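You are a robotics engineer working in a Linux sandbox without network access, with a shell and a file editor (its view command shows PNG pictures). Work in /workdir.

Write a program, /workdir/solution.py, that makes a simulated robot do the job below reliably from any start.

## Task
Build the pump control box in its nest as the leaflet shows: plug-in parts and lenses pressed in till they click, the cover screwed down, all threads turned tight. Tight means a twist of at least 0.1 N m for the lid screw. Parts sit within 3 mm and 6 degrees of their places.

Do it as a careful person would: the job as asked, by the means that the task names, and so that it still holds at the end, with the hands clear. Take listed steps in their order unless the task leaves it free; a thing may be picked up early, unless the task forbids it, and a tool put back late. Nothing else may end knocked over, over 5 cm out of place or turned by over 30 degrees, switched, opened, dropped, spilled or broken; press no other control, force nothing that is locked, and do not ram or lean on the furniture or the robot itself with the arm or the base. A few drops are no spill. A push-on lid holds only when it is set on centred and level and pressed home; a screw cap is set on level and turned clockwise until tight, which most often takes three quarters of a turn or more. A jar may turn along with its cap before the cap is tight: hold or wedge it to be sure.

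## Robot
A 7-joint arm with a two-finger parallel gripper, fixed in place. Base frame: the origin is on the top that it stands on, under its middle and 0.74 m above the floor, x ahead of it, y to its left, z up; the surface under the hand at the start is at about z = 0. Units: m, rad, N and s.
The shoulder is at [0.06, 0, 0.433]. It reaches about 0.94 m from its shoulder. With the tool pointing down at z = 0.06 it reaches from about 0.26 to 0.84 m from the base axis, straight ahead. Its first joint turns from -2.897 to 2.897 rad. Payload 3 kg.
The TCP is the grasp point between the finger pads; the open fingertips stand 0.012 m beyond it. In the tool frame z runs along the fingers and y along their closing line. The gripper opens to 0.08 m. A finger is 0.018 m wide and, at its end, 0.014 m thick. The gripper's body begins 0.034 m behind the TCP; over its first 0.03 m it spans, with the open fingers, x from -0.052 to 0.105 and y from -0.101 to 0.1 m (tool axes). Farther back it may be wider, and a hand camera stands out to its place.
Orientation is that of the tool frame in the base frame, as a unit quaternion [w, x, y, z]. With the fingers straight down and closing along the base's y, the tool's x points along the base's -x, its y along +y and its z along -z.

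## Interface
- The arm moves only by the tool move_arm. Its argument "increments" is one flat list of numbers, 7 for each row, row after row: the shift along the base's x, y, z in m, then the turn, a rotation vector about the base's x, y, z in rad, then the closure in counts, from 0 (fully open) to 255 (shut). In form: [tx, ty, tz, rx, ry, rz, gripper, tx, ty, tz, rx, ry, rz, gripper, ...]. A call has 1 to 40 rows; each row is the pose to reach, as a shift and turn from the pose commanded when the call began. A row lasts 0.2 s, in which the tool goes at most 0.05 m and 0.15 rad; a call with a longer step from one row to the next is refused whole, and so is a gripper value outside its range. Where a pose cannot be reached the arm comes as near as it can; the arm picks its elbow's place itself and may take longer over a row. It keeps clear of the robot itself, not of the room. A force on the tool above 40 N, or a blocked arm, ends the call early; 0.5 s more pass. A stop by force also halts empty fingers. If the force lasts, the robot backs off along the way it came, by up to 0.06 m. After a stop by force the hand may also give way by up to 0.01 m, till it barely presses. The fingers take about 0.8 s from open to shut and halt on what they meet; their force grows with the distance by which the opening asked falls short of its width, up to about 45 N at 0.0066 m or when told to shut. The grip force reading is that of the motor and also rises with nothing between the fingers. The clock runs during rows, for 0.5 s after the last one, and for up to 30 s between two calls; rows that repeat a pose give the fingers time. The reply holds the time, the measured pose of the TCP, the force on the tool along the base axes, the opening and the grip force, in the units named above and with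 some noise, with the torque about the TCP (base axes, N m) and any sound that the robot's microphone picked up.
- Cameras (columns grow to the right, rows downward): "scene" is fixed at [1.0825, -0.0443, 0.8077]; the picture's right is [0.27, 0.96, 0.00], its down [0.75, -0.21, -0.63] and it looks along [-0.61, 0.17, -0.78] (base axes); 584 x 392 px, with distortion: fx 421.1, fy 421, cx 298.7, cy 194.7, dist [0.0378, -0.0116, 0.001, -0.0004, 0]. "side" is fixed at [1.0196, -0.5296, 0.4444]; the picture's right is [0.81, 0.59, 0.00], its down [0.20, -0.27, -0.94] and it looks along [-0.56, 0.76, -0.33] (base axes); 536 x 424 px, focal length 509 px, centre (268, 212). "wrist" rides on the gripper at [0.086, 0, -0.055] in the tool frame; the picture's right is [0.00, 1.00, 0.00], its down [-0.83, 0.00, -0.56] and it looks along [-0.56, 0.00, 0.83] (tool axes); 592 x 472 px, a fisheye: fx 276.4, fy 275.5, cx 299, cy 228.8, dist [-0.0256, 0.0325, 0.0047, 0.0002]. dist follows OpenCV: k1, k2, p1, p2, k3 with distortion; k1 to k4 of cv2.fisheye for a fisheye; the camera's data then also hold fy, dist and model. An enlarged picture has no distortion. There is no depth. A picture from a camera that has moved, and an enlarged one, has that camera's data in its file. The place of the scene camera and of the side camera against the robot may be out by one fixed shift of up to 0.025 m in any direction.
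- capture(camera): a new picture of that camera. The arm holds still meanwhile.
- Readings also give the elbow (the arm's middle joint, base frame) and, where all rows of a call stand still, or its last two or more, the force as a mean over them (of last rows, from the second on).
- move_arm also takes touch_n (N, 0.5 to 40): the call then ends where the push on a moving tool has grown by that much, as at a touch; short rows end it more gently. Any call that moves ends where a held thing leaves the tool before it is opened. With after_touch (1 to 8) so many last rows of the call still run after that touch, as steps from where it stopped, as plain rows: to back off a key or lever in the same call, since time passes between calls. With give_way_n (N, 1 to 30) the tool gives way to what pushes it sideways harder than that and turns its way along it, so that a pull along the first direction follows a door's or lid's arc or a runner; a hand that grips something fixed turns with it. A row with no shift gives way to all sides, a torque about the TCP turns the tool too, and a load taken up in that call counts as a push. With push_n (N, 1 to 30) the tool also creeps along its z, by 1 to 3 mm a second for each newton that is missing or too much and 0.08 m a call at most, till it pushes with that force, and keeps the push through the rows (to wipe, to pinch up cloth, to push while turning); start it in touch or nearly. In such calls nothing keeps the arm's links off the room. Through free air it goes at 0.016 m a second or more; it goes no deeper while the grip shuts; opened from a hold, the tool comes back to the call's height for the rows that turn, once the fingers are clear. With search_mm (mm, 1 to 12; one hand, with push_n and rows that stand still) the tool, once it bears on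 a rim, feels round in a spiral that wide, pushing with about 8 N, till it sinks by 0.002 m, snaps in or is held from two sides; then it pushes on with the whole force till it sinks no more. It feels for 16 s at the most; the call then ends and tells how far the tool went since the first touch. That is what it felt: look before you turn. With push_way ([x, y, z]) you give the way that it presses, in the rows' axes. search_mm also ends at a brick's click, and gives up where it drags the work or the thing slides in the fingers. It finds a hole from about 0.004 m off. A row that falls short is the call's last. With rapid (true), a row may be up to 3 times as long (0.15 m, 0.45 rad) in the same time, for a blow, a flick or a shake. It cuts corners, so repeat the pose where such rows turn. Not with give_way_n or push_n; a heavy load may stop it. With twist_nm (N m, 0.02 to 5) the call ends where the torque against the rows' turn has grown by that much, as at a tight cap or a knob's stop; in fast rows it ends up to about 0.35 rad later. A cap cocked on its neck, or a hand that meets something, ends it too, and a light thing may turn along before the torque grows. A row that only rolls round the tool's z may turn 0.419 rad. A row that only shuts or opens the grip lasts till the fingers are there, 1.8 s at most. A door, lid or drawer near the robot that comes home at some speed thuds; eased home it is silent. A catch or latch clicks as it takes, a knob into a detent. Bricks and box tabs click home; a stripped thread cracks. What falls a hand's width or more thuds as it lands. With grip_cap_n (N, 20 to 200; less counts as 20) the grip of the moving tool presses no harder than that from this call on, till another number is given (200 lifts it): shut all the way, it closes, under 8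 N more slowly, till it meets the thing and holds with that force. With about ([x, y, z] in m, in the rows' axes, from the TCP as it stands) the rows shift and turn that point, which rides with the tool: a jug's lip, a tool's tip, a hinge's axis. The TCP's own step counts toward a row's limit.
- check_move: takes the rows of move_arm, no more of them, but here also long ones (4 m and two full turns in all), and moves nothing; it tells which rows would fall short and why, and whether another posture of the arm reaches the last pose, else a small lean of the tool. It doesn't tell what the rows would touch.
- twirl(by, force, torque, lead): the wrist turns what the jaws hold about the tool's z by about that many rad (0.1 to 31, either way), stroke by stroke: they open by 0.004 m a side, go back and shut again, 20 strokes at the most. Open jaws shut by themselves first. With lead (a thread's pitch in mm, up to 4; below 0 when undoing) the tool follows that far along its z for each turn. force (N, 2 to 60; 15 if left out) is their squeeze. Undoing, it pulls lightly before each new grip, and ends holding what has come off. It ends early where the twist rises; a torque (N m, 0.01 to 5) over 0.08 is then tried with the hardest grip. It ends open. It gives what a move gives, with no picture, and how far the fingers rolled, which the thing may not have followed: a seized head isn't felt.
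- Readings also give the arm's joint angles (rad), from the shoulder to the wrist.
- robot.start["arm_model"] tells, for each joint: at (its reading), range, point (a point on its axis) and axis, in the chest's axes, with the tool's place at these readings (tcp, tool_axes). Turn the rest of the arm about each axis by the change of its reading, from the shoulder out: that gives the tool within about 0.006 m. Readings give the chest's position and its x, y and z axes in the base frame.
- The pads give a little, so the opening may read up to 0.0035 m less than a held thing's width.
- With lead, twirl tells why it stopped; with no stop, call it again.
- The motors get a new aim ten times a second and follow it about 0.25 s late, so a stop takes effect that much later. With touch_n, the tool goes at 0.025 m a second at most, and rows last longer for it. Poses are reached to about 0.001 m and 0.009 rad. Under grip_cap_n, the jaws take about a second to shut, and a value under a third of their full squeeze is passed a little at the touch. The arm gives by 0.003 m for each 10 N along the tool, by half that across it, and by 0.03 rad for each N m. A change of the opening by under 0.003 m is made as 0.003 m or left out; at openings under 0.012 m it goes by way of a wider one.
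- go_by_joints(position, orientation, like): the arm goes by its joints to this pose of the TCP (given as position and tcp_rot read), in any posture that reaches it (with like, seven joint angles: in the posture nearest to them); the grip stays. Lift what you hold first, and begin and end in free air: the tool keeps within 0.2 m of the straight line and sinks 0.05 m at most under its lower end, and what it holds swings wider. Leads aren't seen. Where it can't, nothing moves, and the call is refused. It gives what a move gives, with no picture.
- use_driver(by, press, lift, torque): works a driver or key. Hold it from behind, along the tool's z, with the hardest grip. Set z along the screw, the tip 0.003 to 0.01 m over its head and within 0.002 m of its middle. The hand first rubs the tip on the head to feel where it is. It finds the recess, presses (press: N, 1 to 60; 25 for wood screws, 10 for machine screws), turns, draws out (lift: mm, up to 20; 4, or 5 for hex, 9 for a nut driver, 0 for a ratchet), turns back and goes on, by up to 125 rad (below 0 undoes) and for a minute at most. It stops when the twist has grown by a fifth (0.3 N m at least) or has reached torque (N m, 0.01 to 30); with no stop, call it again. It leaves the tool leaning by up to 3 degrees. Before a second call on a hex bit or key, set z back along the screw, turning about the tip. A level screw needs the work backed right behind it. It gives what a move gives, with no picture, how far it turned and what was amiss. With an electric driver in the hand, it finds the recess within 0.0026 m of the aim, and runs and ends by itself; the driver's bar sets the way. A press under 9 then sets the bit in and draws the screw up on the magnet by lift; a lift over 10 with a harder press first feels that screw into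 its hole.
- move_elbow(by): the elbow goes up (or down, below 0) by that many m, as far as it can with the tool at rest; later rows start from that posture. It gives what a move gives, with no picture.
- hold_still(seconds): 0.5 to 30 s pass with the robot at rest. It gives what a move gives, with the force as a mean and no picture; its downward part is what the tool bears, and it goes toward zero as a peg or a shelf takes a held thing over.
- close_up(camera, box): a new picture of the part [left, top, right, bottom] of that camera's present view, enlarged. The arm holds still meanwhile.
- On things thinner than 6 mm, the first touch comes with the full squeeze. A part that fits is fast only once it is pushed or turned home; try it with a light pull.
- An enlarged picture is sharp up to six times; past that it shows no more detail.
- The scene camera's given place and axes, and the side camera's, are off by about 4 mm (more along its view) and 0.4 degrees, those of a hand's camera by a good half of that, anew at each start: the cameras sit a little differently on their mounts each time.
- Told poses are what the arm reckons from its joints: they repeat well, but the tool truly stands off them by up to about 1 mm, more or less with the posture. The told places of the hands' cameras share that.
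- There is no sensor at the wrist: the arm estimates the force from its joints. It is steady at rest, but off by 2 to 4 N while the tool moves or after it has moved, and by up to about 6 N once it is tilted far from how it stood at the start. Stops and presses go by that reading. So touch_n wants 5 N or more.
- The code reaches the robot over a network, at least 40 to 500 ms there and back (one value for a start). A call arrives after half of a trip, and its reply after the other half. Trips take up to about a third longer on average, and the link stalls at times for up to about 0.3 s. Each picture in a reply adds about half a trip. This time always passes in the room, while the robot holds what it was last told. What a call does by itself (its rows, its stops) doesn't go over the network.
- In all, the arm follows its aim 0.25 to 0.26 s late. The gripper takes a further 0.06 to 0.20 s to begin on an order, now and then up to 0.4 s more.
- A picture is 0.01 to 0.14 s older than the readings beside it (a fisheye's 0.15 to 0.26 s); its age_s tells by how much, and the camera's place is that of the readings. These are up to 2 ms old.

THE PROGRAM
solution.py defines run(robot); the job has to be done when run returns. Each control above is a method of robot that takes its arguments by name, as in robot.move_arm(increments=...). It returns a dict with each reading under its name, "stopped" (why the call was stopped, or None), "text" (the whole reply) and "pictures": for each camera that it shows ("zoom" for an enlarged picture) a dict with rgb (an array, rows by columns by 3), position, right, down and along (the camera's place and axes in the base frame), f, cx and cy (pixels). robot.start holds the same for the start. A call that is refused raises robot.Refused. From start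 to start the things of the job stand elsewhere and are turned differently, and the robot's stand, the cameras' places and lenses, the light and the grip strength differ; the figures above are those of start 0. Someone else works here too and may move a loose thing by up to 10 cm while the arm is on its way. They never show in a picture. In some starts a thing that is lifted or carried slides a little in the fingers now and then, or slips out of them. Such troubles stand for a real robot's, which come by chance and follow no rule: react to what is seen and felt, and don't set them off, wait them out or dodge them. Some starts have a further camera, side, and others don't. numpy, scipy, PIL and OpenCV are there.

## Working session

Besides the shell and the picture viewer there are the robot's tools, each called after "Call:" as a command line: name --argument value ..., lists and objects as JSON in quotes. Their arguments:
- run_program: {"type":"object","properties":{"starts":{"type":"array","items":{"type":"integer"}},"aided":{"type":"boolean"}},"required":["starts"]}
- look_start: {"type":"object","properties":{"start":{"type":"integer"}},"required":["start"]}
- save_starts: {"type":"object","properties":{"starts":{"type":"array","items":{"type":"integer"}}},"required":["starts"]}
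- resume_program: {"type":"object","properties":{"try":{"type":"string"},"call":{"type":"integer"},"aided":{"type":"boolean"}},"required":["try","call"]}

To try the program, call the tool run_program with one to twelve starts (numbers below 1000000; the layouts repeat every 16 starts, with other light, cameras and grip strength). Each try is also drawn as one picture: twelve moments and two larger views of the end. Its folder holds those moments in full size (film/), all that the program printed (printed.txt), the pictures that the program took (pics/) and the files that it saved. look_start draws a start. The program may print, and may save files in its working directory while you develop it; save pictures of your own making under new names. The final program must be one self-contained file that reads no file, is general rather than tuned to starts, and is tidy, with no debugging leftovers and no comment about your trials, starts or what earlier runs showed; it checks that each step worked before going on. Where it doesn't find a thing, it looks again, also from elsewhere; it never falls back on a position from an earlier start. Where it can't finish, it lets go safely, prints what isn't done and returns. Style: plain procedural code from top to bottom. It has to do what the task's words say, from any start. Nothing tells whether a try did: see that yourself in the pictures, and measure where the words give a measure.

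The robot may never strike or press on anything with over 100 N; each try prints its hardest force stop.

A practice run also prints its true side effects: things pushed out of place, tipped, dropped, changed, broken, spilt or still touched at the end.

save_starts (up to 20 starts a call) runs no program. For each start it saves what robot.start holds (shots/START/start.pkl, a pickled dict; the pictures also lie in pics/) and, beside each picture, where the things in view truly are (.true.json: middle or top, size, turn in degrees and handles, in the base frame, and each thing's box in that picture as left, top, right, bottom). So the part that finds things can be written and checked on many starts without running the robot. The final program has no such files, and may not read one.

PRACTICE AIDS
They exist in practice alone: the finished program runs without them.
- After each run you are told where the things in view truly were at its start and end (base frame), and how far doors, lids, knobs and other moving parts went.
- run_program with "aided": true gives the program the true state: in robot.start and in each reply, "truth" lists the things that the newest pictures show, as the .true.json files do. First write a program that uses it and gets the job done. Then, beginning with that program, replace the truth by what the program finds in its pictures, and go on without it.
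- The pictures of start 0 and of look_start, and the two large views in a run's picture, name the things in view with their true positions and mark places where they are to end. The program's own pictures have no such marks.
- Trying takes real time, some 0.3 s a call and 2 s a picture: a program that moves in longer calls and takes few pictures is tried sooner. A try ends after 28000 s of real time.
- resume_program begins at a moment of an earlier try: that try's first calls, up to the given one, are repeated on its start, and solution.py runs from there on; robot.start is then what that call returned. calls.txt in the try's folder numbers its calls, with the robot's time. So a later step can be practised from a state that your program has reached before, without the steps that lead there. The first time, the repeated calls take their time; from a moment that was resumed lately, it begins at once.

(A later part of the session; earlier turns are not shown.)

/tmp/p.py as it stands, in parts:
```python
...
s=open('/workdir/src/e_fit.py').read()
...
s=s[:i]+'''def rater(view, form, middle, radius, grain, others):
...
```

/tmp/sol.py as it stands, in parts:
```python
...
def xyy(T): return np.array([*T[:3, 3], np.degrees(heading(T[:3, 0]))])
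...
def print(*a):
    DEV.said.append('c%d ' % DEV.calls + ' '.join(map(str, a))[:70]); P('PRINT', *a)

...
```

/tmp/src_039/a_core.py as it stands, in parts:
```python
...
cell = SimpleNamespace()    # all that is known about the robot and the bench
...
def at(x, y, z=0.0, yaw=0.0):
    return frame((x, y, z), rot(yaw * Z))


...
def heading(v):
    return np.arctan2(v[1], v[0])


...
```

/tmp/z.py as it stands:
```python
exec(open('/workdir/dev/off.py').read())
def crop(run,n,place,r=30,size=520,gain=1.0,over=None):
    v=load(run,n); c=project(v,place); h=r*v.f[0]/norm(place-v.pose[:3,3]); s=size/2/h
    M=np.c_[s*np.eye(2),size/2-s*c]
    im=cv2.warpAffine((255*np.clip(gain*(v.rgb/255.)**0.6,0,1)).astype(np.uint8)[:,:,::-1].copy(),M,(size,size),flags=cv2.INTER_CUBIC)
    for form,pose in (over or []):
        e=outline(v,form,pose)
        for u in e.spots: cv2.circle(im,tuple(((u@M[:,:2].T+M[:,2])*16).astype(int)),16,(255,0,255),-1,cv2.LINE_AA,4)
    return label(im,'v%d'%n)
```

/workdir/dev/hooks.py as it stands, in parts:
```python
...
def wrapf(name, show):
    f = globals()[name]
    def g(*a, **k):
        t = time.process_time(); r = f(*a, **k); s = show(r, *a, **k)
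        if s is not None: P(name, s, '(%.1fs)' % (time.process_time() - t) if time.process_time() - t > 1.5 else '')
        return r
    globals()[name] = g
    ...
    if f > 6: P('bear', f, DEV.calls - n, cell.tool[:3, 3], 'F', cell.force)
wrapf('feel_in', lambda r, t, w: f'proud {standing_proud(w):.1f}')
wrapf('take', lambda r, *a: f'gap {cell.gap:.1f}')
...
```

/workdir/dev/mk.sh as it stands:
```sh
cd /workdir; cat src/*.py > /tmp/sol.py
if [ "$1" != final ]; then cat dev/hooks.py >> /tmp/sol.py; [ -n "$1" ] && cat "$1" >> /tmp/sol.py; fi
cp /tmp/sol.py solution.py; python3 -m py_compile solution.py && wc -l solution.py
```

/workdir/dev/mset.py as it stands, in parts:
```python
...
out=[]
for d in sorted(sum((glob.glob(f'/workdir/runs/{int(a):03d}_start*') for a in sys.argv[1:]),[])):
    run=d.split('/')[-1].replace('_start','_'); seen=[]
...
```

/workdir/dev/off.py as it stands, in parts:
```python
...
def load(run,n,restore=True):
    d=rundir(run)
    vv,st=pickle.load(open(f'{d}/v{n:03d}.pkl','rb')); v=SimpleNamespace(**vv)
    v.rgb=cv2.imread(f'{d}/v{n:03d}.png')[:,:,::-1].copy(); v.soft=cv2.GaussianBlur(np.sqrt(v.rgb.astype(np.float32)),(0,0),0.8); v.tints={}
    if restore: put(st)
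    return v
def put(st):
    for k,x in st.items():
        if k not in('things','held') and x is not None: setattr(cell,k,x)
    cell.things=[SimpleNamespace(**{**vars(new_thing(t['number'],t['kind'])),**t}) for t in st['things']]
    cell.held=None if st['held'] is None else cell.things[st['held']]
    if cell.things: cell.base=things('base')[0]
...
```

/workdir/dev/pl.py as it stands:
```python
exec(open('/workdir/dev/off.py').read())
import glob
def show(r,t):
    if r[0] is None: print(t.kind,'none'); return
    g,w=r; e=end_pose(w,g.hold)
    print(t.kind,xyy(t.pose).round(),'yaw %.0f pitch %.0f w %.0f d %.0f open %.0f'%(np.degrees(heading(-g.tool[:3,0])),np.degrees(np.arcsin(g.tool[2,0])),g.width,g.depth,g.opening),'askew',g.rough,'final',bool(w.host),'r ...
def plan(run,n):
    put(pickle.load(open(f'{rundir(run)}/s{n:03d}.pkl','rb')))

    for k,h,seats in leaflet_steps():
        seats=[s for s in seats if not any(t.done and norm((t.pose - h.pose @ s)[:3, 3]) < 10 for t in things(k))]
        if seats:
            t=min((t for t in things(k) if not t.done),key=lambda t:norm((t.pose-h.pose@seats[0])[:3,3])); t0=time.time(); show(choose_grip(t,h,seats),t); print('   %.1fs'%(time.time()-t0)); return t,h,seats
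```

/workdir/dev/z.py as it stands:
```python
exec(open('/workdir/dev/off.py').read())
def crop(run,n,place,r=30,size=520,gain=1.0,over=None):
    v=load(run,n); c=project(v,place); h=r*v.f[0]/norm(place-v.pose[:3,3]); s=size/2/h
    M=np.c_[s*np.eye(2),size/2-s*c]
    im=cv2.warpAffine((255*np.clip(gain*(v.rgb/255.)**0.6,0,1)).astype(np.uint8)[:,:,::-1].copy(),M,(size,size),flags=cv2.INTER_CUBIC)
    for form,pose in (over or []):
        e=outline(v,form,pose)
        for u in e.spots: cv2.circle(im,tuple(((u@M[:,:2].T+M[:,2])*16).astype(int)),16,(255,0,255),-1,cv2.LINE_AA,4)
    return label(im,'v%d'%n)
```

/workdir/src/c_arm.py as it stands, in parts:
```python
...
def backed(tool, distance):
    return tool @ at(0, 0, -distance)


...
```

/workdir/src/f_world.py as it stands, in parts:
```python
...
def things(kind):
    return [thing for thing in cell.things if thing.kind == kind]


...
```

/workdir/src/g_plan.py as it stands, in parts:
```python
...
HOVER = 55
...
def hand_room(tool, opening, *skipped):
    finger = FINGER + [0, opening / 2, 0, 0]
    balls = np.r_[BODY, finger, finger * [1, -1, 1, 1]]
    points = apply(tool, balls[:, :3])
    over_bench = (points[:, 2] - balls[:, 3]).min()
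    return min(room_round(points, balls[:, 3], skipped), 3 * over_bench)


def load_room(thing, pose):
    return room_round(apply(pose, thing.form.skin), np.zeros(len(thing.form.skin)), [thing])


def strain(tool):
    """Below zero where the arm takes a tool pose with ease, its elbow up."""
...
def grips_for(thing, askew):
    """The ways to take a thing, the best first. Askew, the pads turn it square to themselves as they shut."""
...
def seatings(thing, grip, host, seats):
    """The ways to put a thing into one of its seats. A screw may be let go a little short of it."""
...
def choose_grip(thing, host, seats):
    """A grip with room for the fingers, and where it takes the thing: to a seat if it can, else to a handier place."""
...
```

```bash
cd /workdir && sed -n 15,40p runs/039_start57/log.txt; cat > /tmp/b.py <<'E'
exec(open('/workdir/dev/pl.py').read())
for d in ('038_start41','038_start44','039_start57'):
    d='/workdir/runs/'+d
    ss=sorted(glob.glob(d+'/s[0-9]*.pkl'),key=lambda s:int(s.split('/s')[-1][:-4]))
    put(pickle.load(open(ss[0],'rb')))
    t=things('cover')[0]; print(d, xyy(t.pose), 'driver', xyy(things('driver')[0].pose))
    gs=grips_for(t,False); print(len(gs))
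    for g in gs[:14]:
        print(' yaw %.0f pitch %.0f d %.0f'%(np.degrees(heading(-g.tool[:3,0])),np.degrees(np.arcsin(g.tool[2,0])),g.depth),'strain %.2f %.2f'%(strain(g.tool),strain(backed(g.tool,HOVER))),[round(hand_room(backed(g.tool,b),g.span+8,t),1) for b in (0,12,30,55)],[round(load_room(t,backed(g.tool,b)@g.hold),1) for b in (20,38,55)], len(seatings(t,g,cell.base,[at(0,0,32)])))
    show(choose_grip(t,cell.base,[at(0,0,32)]),t)
E
python3 /tmp/b.py
```

```text
 110 c57 ==== cover real 170
 110 c57 choose_grip none 
 126 c62 press 8 [-10.8 270.6  70.5] F [ 0.5 -1.8 10.4] 
 131 c64 drag_free [-11.2 315.6   0.    7.4] 
 134 c67 scan v66 cover[-13 309   0   7] (0.8s)
 156 c77 make_out cover [66, 69, 72, 76] at [-11. 316.   0.] [-13.1 308.6  30.8] P0 tilt 1 0.79/1.00 true [[-13.0, 308.0, 29.0]] (6s)
 156 c77 choose_grip none 
 176 c81 press 8 [-13.4 308.9  70.4] F [ 1.5 -2.3 10. ] 
 181 c83 drag_free [-13.  353.4   1.8   7.1] 
 184 c86 scan v85 cover[-14 352   0   7] (0.8s)
 207 c97 make_out cover [85, 88, 91, 96] at [-13. 354.   0.] [-13.9 351.9  30.5] P0 tilt 1 0.77/1.00 true [[-14.0, 351.0, 29.0]] (6s)
 207 c97 choose_grip cover at [-13.8 351.6   1.5   7.1] yaw 7 pitch 0 side -1 w 37 d 13 open 49 askew False final True short 0 P0>0 
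 217 c100 choose_grip cover at [-13.8 351.6   1.5   7.1] yaw 7 pitch 0 side -1 w 37 d 13 open 49 askew False final True short 0 P0>0 
 226 c104 take gap 36.0 (19.9s)
 232 c106 DROP cover travel [370. 279. 111.]
 236 c109 PRINT cover: dropped
 254 c120 scan v119 LOST board (1.8s)
 265 c124 make_out cover [113, 116, 119, 123] at [413. 272.   0.] [361.7 294.3  57.4] P0 tilt 14 0.74/1.00 true [[361.0, 294.0, 56.0]] (7s)
 265 c124 choose_grip none 
 296 c131 press 8 [454.9 224.1  71.1] F [-0.2 -0.5  8.1] 
 301 c133 drag_free [388.3 327.9  29.2   0.9] (1.6s)
 311 c139 scan v138 board[198 287   0 -10] (1.8s)
 329 c146 make_out cover [135, 138, 141, 145] at [384. 333.   0.] [374.5 324.3  54. ] P0 tilt 13 0.78/1.00 true [[374.0, 324.0, 53.0]] (7s)
 329 c146 choose_grip cover at [378.1 319.   25.7   8.1] yaw 7 pitch 0 side -11 w 37 d 13 open 49 askew False final True short 0 P0>0 
 341 c149 choose_grip cover at [378.1 319.   25.7   8.1] yaw 7 pitch 0 side -11 w 37 d 13 open 49 askew False final True short 0 P0>0 
 350 c153 take gap 35.4 (16.4s)
/workdir/runs/038_start41 [-11.04 269.59   0.     7.8 ] driver [ 862.3   286.37    0.   -179.61]
60
 yaw 8 pitch 0 d 13 strain -0.14 0.04 [np.float64(-10.5), np.float64(1.5), np.float64(10.4), np.float64(17.2)] [np.float64(3.0), np.float64(-15.0), np.float64(-13.5)] 1
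 yaw 8 pitch 0 d 10 strain -0.15 0.05 [np.float64(-7.5), np.float64(4.5), np.float64(12.1), np.float64(17.5)] [np.float64(3.0), np.float64(-15.0), np.float64(-13.5)] 1
 yaw -172 pitch 0 d 13 strain -0.14 0.04 [np.float64(-10.5), np.float64(1.5), np.float64(10.4), np.float64(17.2)] [np.float64(3.0), np.float64(-15.0), np.float64(-13.5)] 1
 yaw 8 pitch 10 d 13 strain -0.13 0.04 [np.float64(-13.5), np.float64(-1.7), np.float64(11.8), np.float64(18.4)] [np.float64(3.3), np.float64(-14.4), np.float64(-14.3)] 1
 yaw 8 pitch -10 d 13 strain -0.13 -0.04 [np.float64(-13.5), np.float64(-1.7), np.float64(8.2), np.float64(16.1)] [np.float64(3.3), np.float64(-14.4), np.float64(-14.3)] 1
 yaw -172 pitch 0 d 10 strain -0.15 0.05 [np.float64(-7.5), np.float64(4.5), np.float64(12.1), np.float64(17.5)] [np.float64(3.0), np.float64(-15.0), np.float64(-13.5)] 1
 yaw 8 pitch 0 d 13 strain -0.14 0.04 [np.float64(-10.5), np.float64(1.5), np.float64(10.8), np.float64(17.7)] [np.float64(3.0), np.float64(-15.0), np.float64(-13.5)] 1
 yaw 8 pitch 0 d 13 strain -0.14 0.03 [np.float64(-10.5), np.float64(1.5), np.float64(9.9), np.float64(16.7)] [np.float64(3.0), np.float64(-15.0), np.float64(-13.5)] 1
 yaw 8 pitch 10 d 10 strain -0.13 0.05 [np.float64(-10.5), np.float64(1.3), np.float64(13.5), np.float64(18.8)] [np.float64(3.3), np.float64(-14.4), np.float64(-14.3)] 1
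 yaw 8 pitch -10 d 10 strain -0.13 -0.03 [np.float64(-10.5), np.float64(1.3), np.float64(9.6), np.float64(16.1)] [np.float64(3.3), np.float64(-14.4), np.float64(-14.3)] 1
 yaw -172 pitch 10 d 13 strain -0.13 -0.04 [np.float64(-13.5), np.float64(-1.7), np.float64(8.2), np.float64(16.1)] [np.float64(3.3), np.float64(-14.4), np.float64(-14.3)] 1
 yaw -172 pitch -10 d 13 strain -0.13 0.04 [np.float64(-13.5), np.float64(-1.7), np.float64(11.8), np.float64(18.4)] [np.float64(3.3), np.float64(-14.4), np.float64(-14.3)] 1
 yaw 8 pitch 0 d 10 strain -0.15 0.06 [np.float64(-7.5), np.float64(4.5), np.float64(12.5), np.float64(18.0)] [np.float64(3.0), np.float64(-15.0), np.float64(-13.5)] 1
 yaw -172 pitch 0 d 13 strain -0.14 0.03 [np.float64(-10.5), np.float64(1.5), np.float64(9.9), np.float64(16.7)] [np.float64(3.0), np.float64(-15.0), np.float64(-13.5)] 1
cover none
/workdir/runs/038_start44 [ -8.25 317.73   0.    11.82] driver [862.44 283.8    0.   179.8 ]
60
 yaw 12 pitch 0 d 13 strain -0.27 -0.27 [np.float64(-3.1), np.float64(1.5), np.float64(19.5), 30.0] [np.float64(10.1), np.float64(9.7), np.float64(9.7)] 1
 yaw 12 pitch 0 d 10 strain -0.27 -0.27 [np.float64(-3.0), np.float64(4.5), np.float64(22.5), 30.0] [np.float64(10.1), np.float64(9.7), np.float64(9.7)] 1
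 yaw -168 pitch 0 d 13 strain -0.27 -0.30 [np.float64(-3.1), np.float64(1.5), np.float64(19.5), 30.0] [np.float64(10.1), np.float64(9.7), np.float64(9.7)] 1
 yaw 12 pitch 10 d 13 strain -0.13 -0.13 [np.float64(-1.5), np.float64(3.0), np.float64(17.7), 30.0] [np.float64(10.9), np.float64(11.0), np.float64(11.6)] 1
 yaw 12 pitch -10 d 13 strain -0.13 -0.13 [np.float64(-5.6), np.float64(-1.7), np.float64(16.1), 30.0] [np.float64(9.6), np.float64(8.3), np.float64(7.7)] 1
 yaw -168 pitch 0 d 10 strain -0.27 -0.30 [np.float64(-3.0), np.float64(4.5), np.float64(22.5), 30.0] [np.float64(10.1), np.float64(9.7), np.float64(9.7)] 1
 yaw 12 pitch 0 d 13 strain -0.27 -0.29 [np.float64(-2.3), np.float64(1.6), np.float64(19.5), 30.0] [np.float64(10.1), np.float64(9.7), np.float64(9.7)] 1
 yaw 12 pitch 0 d 13 strain -0.26 -0.26 [np.float64(-3.9), np.float64(1.5), np.float64(19.5), 30.0] [np.float64(10.1), np.float64(9.7), np.float64(9.7)] 1
 yaw 12 pitch 10 d 10 strain -0.13 -0.13 [np.float64(-0.7), np.float64(5.3), np.float64(20.5), 30.0] [np.float64(10.9), np.float64(11.0), np.float64(11.6)] 1
 yaw 12 pitch -10 d 10 strain -0.13 -0.13 [np.float64(-4.7), np.float64(1.3), np.float64(19.1), 30.0] [np.float64(9.6), np.float64(8.3), np.float64(7.7)] 1
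 yaw -168 pitch 10 d 13 strain -0.13 -0.13 [np.float64(-5.6), np.float64(-1.7), np.float64(16.1), 30.0] [np.float64(9.6), np.float64(8.3), np.float64(7.7)] 1
 yaw -168 pitch -10 d 13 strain -0.13 -0.13 [np.float64(-1.5), np.float64(3.0), np.float64(17.7), 30.0] [np.float64(10.9), np.float64(11.0), np.float64(11.6)] 1
 yaw 12 pitch 0 d 10 strain -0.27 -0.29 [np.float64(-2.3), np.float64(4.6), np.float64(22.5), 30.0] [np.float64(10.1), np.float64(9.7), np.float64(9.7)] 1
 yaw 12 pitch 0 d 10 strain -0.26 -0.26 [np.float64(-3.1), np.float64(4.5), np.float64(22.5), 30.0] [np.float64(10.1), np.float64(9.7), np.float64(9.7)] 1
cover none
/workdir/runs/039_start57 [-11.17 270.58   0.     7.39] driver [863.89 283.82   0.    -0.47]
60
 yaw 7 pitch 0 d 13 strain -0.14 0.03 [np.float64(-10.5), np.float64(1.5), np.float64(11.3), np.float64(18.2)] [np.float64(3.0), np.float64(-15.0), np.float64(-13.5)] 1
 yaw 7 pitch 0 d 10 strain -0.15 0.04 [np.float64(-7.5), np.float64(4.5), np.float64(12.9), np.float64(18.5)] [np.float64(3.0), np.float64(-15.0), np.float64(-13.5)] 1
 yaw -173 pitch 0 d 13 strain -0.14 0.03 [np.float64(-10.5), np.float64(1.5), np.float64(11.3), np.float64(18.2)] [np.float64(3.0), np.float64(-15.0), np.float64(-13.5)] 1
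 yaw 7 pitch 10 d 13 strain -0.13 0.03 [np.float64(-13.5), np.float64(-1.7), np.float64(12.6), np.float64(19.3)] [np.float64(3.3), np.float64(-14.4), np.float64(-14.3)] 1
 yaw 7 pitch -10 d 13 strain -0.13 -0.06 [np.float64(-13.5), np.float64(-1.7), np.float64(9.3), np.float64(17.2)] [np.float64(3.3), np.float64(-14.4), np.float64(-14.3)] 1
 yaw -173 pitch 0 d 10 strain -0.15 0.04 [np.float64(-7.5), np.float64(4.5), np.float64(12.9), np.float64(18.5)] [np.float64(3.0), np.float64(-15.0), np.float64(-13.5)] 1
 yaw 7 pitch 0 d 13 strain -0.14 0.03 [np.float64(-10.5), np.float64(1.5), np.float64(11.7), np.float64(18.7)] [np.float64(3.0), np.float64(-15.0), np.float64(-13.5)] 1
 yaw 7 pitch 0 d 13 strain -0.14 0.02 [np.float64(-10.5), np.float64(1.5), np.float64(10.8), np.float64(17.7)] [np.float64(3.0), np.float64(-15.0), np.float64(-13.5)] 1
 yaw 7 pitch 10 d 10 strain -0.13 0.04 [np.float64(-10.5), np.float64(1.3), np.float64(14.2), np.float64(19.7)] [np.float64(3.3), np.float64(-14.4), np.float64(-14.3)] 1
 yaw -173 pitch 10 d 13 strain -0.13 -0.06 [np.float64(-13.5), np.float64(-1.7), np.float64(9.3), np.float64(17.2)] [np.float64(3.3), np.float64(-14.4), np.float64(-14.3)] 1
 yaw -173 pitch -10 d 13 strain -0.13 0.03 [np.float64(-13.5), np.float64(-1.7), np.float64(12.6), np.float64(19.3)] [np.float64(3.3), np.float64(-14.4), np.float64(-14.3)] 1
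 yaw 7 pitch -10 d 10 strain -0.13 -0.04 [np.float64(-10.5), np.float64(1.3), np.float64(10.5), np.float64(17.1)] [np.float64(3.3), np.float64(-14.4), np.float64(-14.3)] 1
 yaw 7 pitch 0 d 10 strain -0.15 0.05 [np.float64(-7.5), np.float64(4.5), np.float64(13.3), np.float64(19.0)] [np.float64(3.0), np.float64(-15.0), np.float64(-13.5)] 1
 yaw -173 pitch 0 d 13 strain -0.14 0.02 [np.float64(-10.5), np.float64(1.5), np.float64(10.8), np.float64(17.7)] [np.float64(3.0), np.float64(-15.0), np.float64(-13.5)] 1
cover none
```

```bash
cd /workdir && cat dev/m.py dev/mt.py; grep -n "c17[0-9][0-9] " runs/039_start52/log.txt | head -20; grep -E " (49 136|49 219|49 247|52 1615|52 1726|50 871)" /tmp/mt1.txt
```

```text
exec(open('/workdir/dev/z.py').read())
def mload(run,n):
    st,ns,k,p,tr=pickle.load(open(f'{rundir(run)}/m{n-1:03d}.pkl','rb'))
    vs=[load(run,i,False) for i in ns]; put(st)
    for v in vs: v.pose=v.told@cell.eye
    return vs,cell.things[k],p,np.array(tr)
def cropv(v,place,r=30,size=300,over=(),gain=1.0):
    c=project(v,place); h=r*v.f[0]/norm(place-v.pose[:3,3]); s=size/2/h
    M=np.c_[s*np.eye(2),size/2-s*c]
    im=cv2.warpAffine((255*np.clip(gain*(v.rgb/255.)**0.7,0,1)).astype(np.uint8)[:,:,::-1].copy(),M,(size,size),flags=cv2.INTER_CUBIC)
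    for form,pose in over:
        for u in outline(v,form,pose).spots: cv2.circle(im,tuple(((u@M[:,:2].T+M[:,2])*16).astype(int)),12,(255,0,255),-1,cv2.LINE_AA,4)
    return label(im,'v%d'%v.n)
# full make_out on the recorded cases: python3 dev/mt.py [kinds|all] [step] [offset]
exec(open('/workdir/dev/m.py').read())
import multiprocessing as mp,collections
cv2.setNumThreads(1)
S=pickle.load(open('/workdir/dev/mset.pkl','rb'))
a=sys.argv[1]
if ':' in a: S=[c for c in S if f"{c['run'][-2:]}:{c['call']}" in a.split(',')]
else:
    S=[c for c in S if not c['dup'] and (a=='all' or c['kind'] in a.split(','))]
    if len(sys.argv)>2: S=S[int(sys.argv[3]) if len(sys.argv)>3 else 0::int(sys.argv[2])]
def one(c):
    vs,t,p,_=mload(c['run'],c['call']); t0=time.process_time(); make_out(vs,t,p); s='NONE'
    if t.sure:
        r=fit(vs,t.form,t.pose,(0.01,)*6,(0.6,),screens(vs[0],t)); e=99 if c['true'] is None else norm(middle_of(t)-c['true'])
        s='%s P%d tilt %.0f %.2f/%.2f err %.1f'%(middle_of(t).round(),posture(t.pose),np.degrees(norm(toppling(t,t.pose))),r.support,r.shown,e)
    bad=(t.sure and e>2.5) or (not t.sure and c['true'] is not None)
    print('BAD' if bad else 'ok ',c['run'][-2:],c['call'],c['kind'],s,'%.0fs'%(time.process_time()-t0),'| was',c['text'][c['text'].index(']')+1:],c['true'] if bad else '',flush=True)
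with mp.Pool(2) as P: list(P.imap_unordered(one,S))
432:5102 c1701 scan v1700 MOVED module[504 111   4 104] P1; mains plug[599 280   0 159] (0.6s)
433:5107 c1704 scan v1703 LOST mains plug (1.0s)
434:5107 c1704 make_out sensor plug [1692, 1696, 1700, 1703] at [525. 230.   0.] [589.1 248.9   6. ] P1 tilt 0 0.58/0.99 true [[589.0, 248.0, 6.0]] (54s)
435:5107 c1704 choose_grip none (25.7s)
436:5154 c1710 press 8 [590.8 250.9  26.6] F [-1.2  0.   8.5] 
437:5157 c1712 drag_free [608.3 223.1   6.   47.4] (2.5s)
438:5161 c1715 scan v1714  (11.3s)
439:5183 c1720 scan v1719 mains plug[602 279   0 159]; sensor plug[566 271   0  90] (9.4s)
440:5197 c1723 scan v1722 LOST mains plug (7.3s)
441:5210 c1726 make_out sensor plug [1714, 1719, 1722, 1725] at [599. 232.   0.] NONE true [[588.0, 247.0, 6.0]] (52s)
442:5243 c1729 scan v1728 sensor plug[584 248   0  45] (11.8s)
443:5260 c1732 scan v1731 MOVED sensor plug[ 596  239    6 -136] P1 (9.4s)
444:5285 c1739 scan v1738 mains plug[601 279   0 158] (0.3s)
445:5285 c1739 make_out sensor plug [1728, 1731, 1735, 1738] at [629. 266.   0.] [587.5 247.9   6.9] P1 tilt 4 0.58/1.00 true [[588.0, 247.0, 6.0]] (56s)
446:5285 c1739 choose_grip none (26.8s)
447:5323 c1742    >> stopped in row 5: the force on the tool passed its limit at 40 N (the readings are from after the stop); the commanded pose is now the measured one  [586.9 251.5  26.8] gap 0.0 [-1.8  1.9  1.3]
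448:5323 c1742 press 8 [586.9 251.5  26.8] F [-1.8  1.9  1.3] 
449:5326 c1744 drag_free [613.5 228.9   6.7  43.8] (2.4s)
450:5330 c1747 scan v1746 LOST mains plug (4.4s)
451:5340 c1750 scan v1749 sensor plug[ 613  230    6 -136] P1 (6.1s)
ok  49 136 screw [465. -71.  79.] P1 tilt 0 0.60/1.00 err 1.5 30s | was  NONE 
BAD 49 219 screw [ 574. -196.   86.] P0 tilt 0 0.68/0.86 err 99.0 36s | was  NONE None
BAD 49 247 screw [ 612. -270.    4.] P1 tilt 0 0.43/0.72 err 99.0 36s | was  NONE None
ok  50 871 board [358. 382.  35.] P0 tilt 23 0.74/0.84 err 1.1 9s | was  NONE 
ok  52 1615 fuse NONE 13s | was  NONE 
BAD 52 1726 sensor plug NONE 68s | was  NONE [588. 247.   6.]
```

```bash
cd /workdir && for i in $(seq 56); do pgrep -f "dev/mt.py" >/dev/null || break; sleep 10; done; tail -n +172 /tmp/mt1.txt | cut -c1-150
```

```text
ok  57 270 screw NONE 22s | was  NONE 
BAD 57 253 screw NONE 42s | was  NONE [369. 259.  78.]
ok  57 282 screw NONE 24s | was  NONE 
ok  57 310 screw NONE 21s | was  NONE 
ok  57 322 screw NONE 36s | was  NONE 
ok  57 340 screw NONE 0s | was  NONE 
ok  57 337 screw NONE 35s | was  NONE 
ok  57 408 green lens NONE 0s | was  NONE 
ok  57 355 screw NONE 13s | was  NONE 
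ok  57 434 green lens NONE 0s | was  NONE 
ok  57 421 green lens NONE 6s | was  NONE 
BAD 57 447 green lens [279. 162.   8.] P1 tilt 0 0.66/0.96 err 99.0 8s | was  [279.2 162.2   9.1] P1 tilt 7 0.62/0.95 None
ok  57 473 green lens [443.  67.   8.] P1 tilt 0 0.74/1.00 err 0.9 7s | was  NONE 
BAD 57 489 green lens [443.  69.  16.] P1 tilt 0 0.85/0.69 err 99.0 2s | was  [443.   68.   11.5] P2 tilt 35 0.62/0.69 None
ok  57 486 green lens [443.  67.   8.] P1 tilt 0 0.67/1.00 err 0.9 7s | was  NONE 
ok  57 532 green lens [443.  27.  10.] P0 tilt 0 0.75/1.00 err 0.7 7s | was  [442.8  27.1  10. ] P0 tilt 0 0.63/1.00 
BAD 57 581 red lens [678. 231.   8.] P1 tilt 0 0.63/0.67 err 99.0 7s | was  NONE None
ok  57 595 red lens [678. 231.   8.] P1 tilt 0 0.57/1.00 err 1.3 7s | was  [678.  230.9   9.6] P1 tilt 4 0.56/1.00 
ok  57 620 red lens [521.  75.   8.] P1 tilt 0 0.62/1.00 err 1.0 7s | was  NONE 
ok  57 659 red lens [483.  69.  10.] P0 tilt 0 0.85/1.00 err 1.0 7s | was  [483.   69.1  10. ] P0 tilt 0 0.67/1.00 
ok  59 88 cover [207. 328.  35.] P0 tilt 4 0.81/1.00 err 1.8 7s | was  [206.5 328.   35.5] P0 tilt 4 0.81/1.00 
ok  59 155 screw [511. 296.  77.] P1 tilt 0 0.57/0.89 err 2.1 34s | was  NONE 
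BAD 59 168 screw NONE 37s | was  NONE [511. 294.  78.]
ok  59 197 screw NONE 21s | was  NONE 
ok  59 182 screw NONE 37s | was  NONE 
ok  59 210 screw NONE 30s | was  NONE 
ok  59 242 screw NONE 38s | was  NONE 
ok  59 255 screw NONE 36s | was  NONE 
ok  59 284 screw NONE 8s | was  [630.  507.1  29.6] P2 tilt 33 0.60/0.81 
ok  59 269 screw [512. 296.  77.] P1 tilt 0 0.54/0.87 err 2.4 34s | was  NONE 
ok  59 311 screw NONE 8s | was  NONE 
ok  59 315 screw NONE 0s | was  [628.8 505.7  35.1] P2 tilt 38 0.67/1.00 
BAD 59 298 screw [537. 489.   4.] P1 tilt 0 0.54/0.50 err 99.0 14s | was  NONE None
ok  59 329 screw NONE 9s | was  NONE 
ok  59 343 screw NONE 14s | was  [630.4 504.7  24.8] P2 tilt 35 0.57/0.76 
ok  59 373 screw NONE 8s | was  NONE 
ok  59 376 screw NONE 0s | was  NONE 
ok  59 379 screw NONE 0s | was  NONE 
BAD 59 358 screw [614. 495.   4.] P1 tilt 0 0.52/0.48 err 99.0 15s | was  NONE None
ok  59 395 screw NONE 21s | was  NONE 
ok  59 424 green lens [677. 267.   8.] P1 tilt 0 0.65/1.00 err 2.1 21s | was  [677.1 266.7   8.5] P1 tilt 0 0.55/1.00 
ok  59 450 green lens [521.  70.   8.] P1 tilt 0 0.79/1.00 err 1.2 8s | was  NONE 
ok  59 463 green lens [521.  70.   8.] P1 tilt 0 0.67/1.00 err 1.3 7s | was  NONE 
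BAD 59 477 green lens [520.  69.   8.] P1 tilt 0 0.86/0.83 err 99.0 7s | was  [520.6  69.1   8.5] P1 tilt 0 0.60/0.85 None
BAD 59 565 red lens [719. 413.   8.] P1 tilt 0 0.63/0.57 err 99.0 14s | was  NONE None
BAD 59 550 red lens [719. 413.   8.] P1 tilt 0 0.54/0.95 err 99.0 20s | was  NONE None
ok  59 606 red lens [520.  73.   8.] P1 tilt 0 0.83/1.00 err 1.0 7s | was  NONE 
ok  59 619 red lens [520.  73.   8.] P1 tilt 0 0.68/1.00 err 1.1 7s | was  NONE 
ok  59 579 red lens NONE 21s | was  [718.3 412.3   8.5] P1 tilt 0 0.66/1.00 
BAD 59 632 red lens [520.  72.   8.] P1 tilt 0 0.79/0.83 err 99.0 7s | was  [520.   72.3   8.5] P1 tilt 0 0.58/0.85 None
ok  59 660 red lens [522.  70.  10.] P0 tilt 0 0.75/1.00 err 1.3 7s | was  [522.2  70.2  10. ] P0 tilt 0 0.62/1.00 
```

```bash
cd /workdir && pkill -f dev/mt.py; sed -i "s/wrapf('feel_in', lambda r, t, w: f'proud/wrapf('feel_in', lambda r, t, w: f'{r} proud/" dev/hooks.py; cat >> dev/hooks.py <<'E'
wrapf('untangle', lambda r: f'{np.round(cell.joints, 2).tolist()}')
E
sh dev/mk.sh; python3 -m pyflakes solution.py 2>/dev/null | head; rm -rf /tmp/src_040; cp -r src /tmp/src_040
```

```text
1858 solution.py
```

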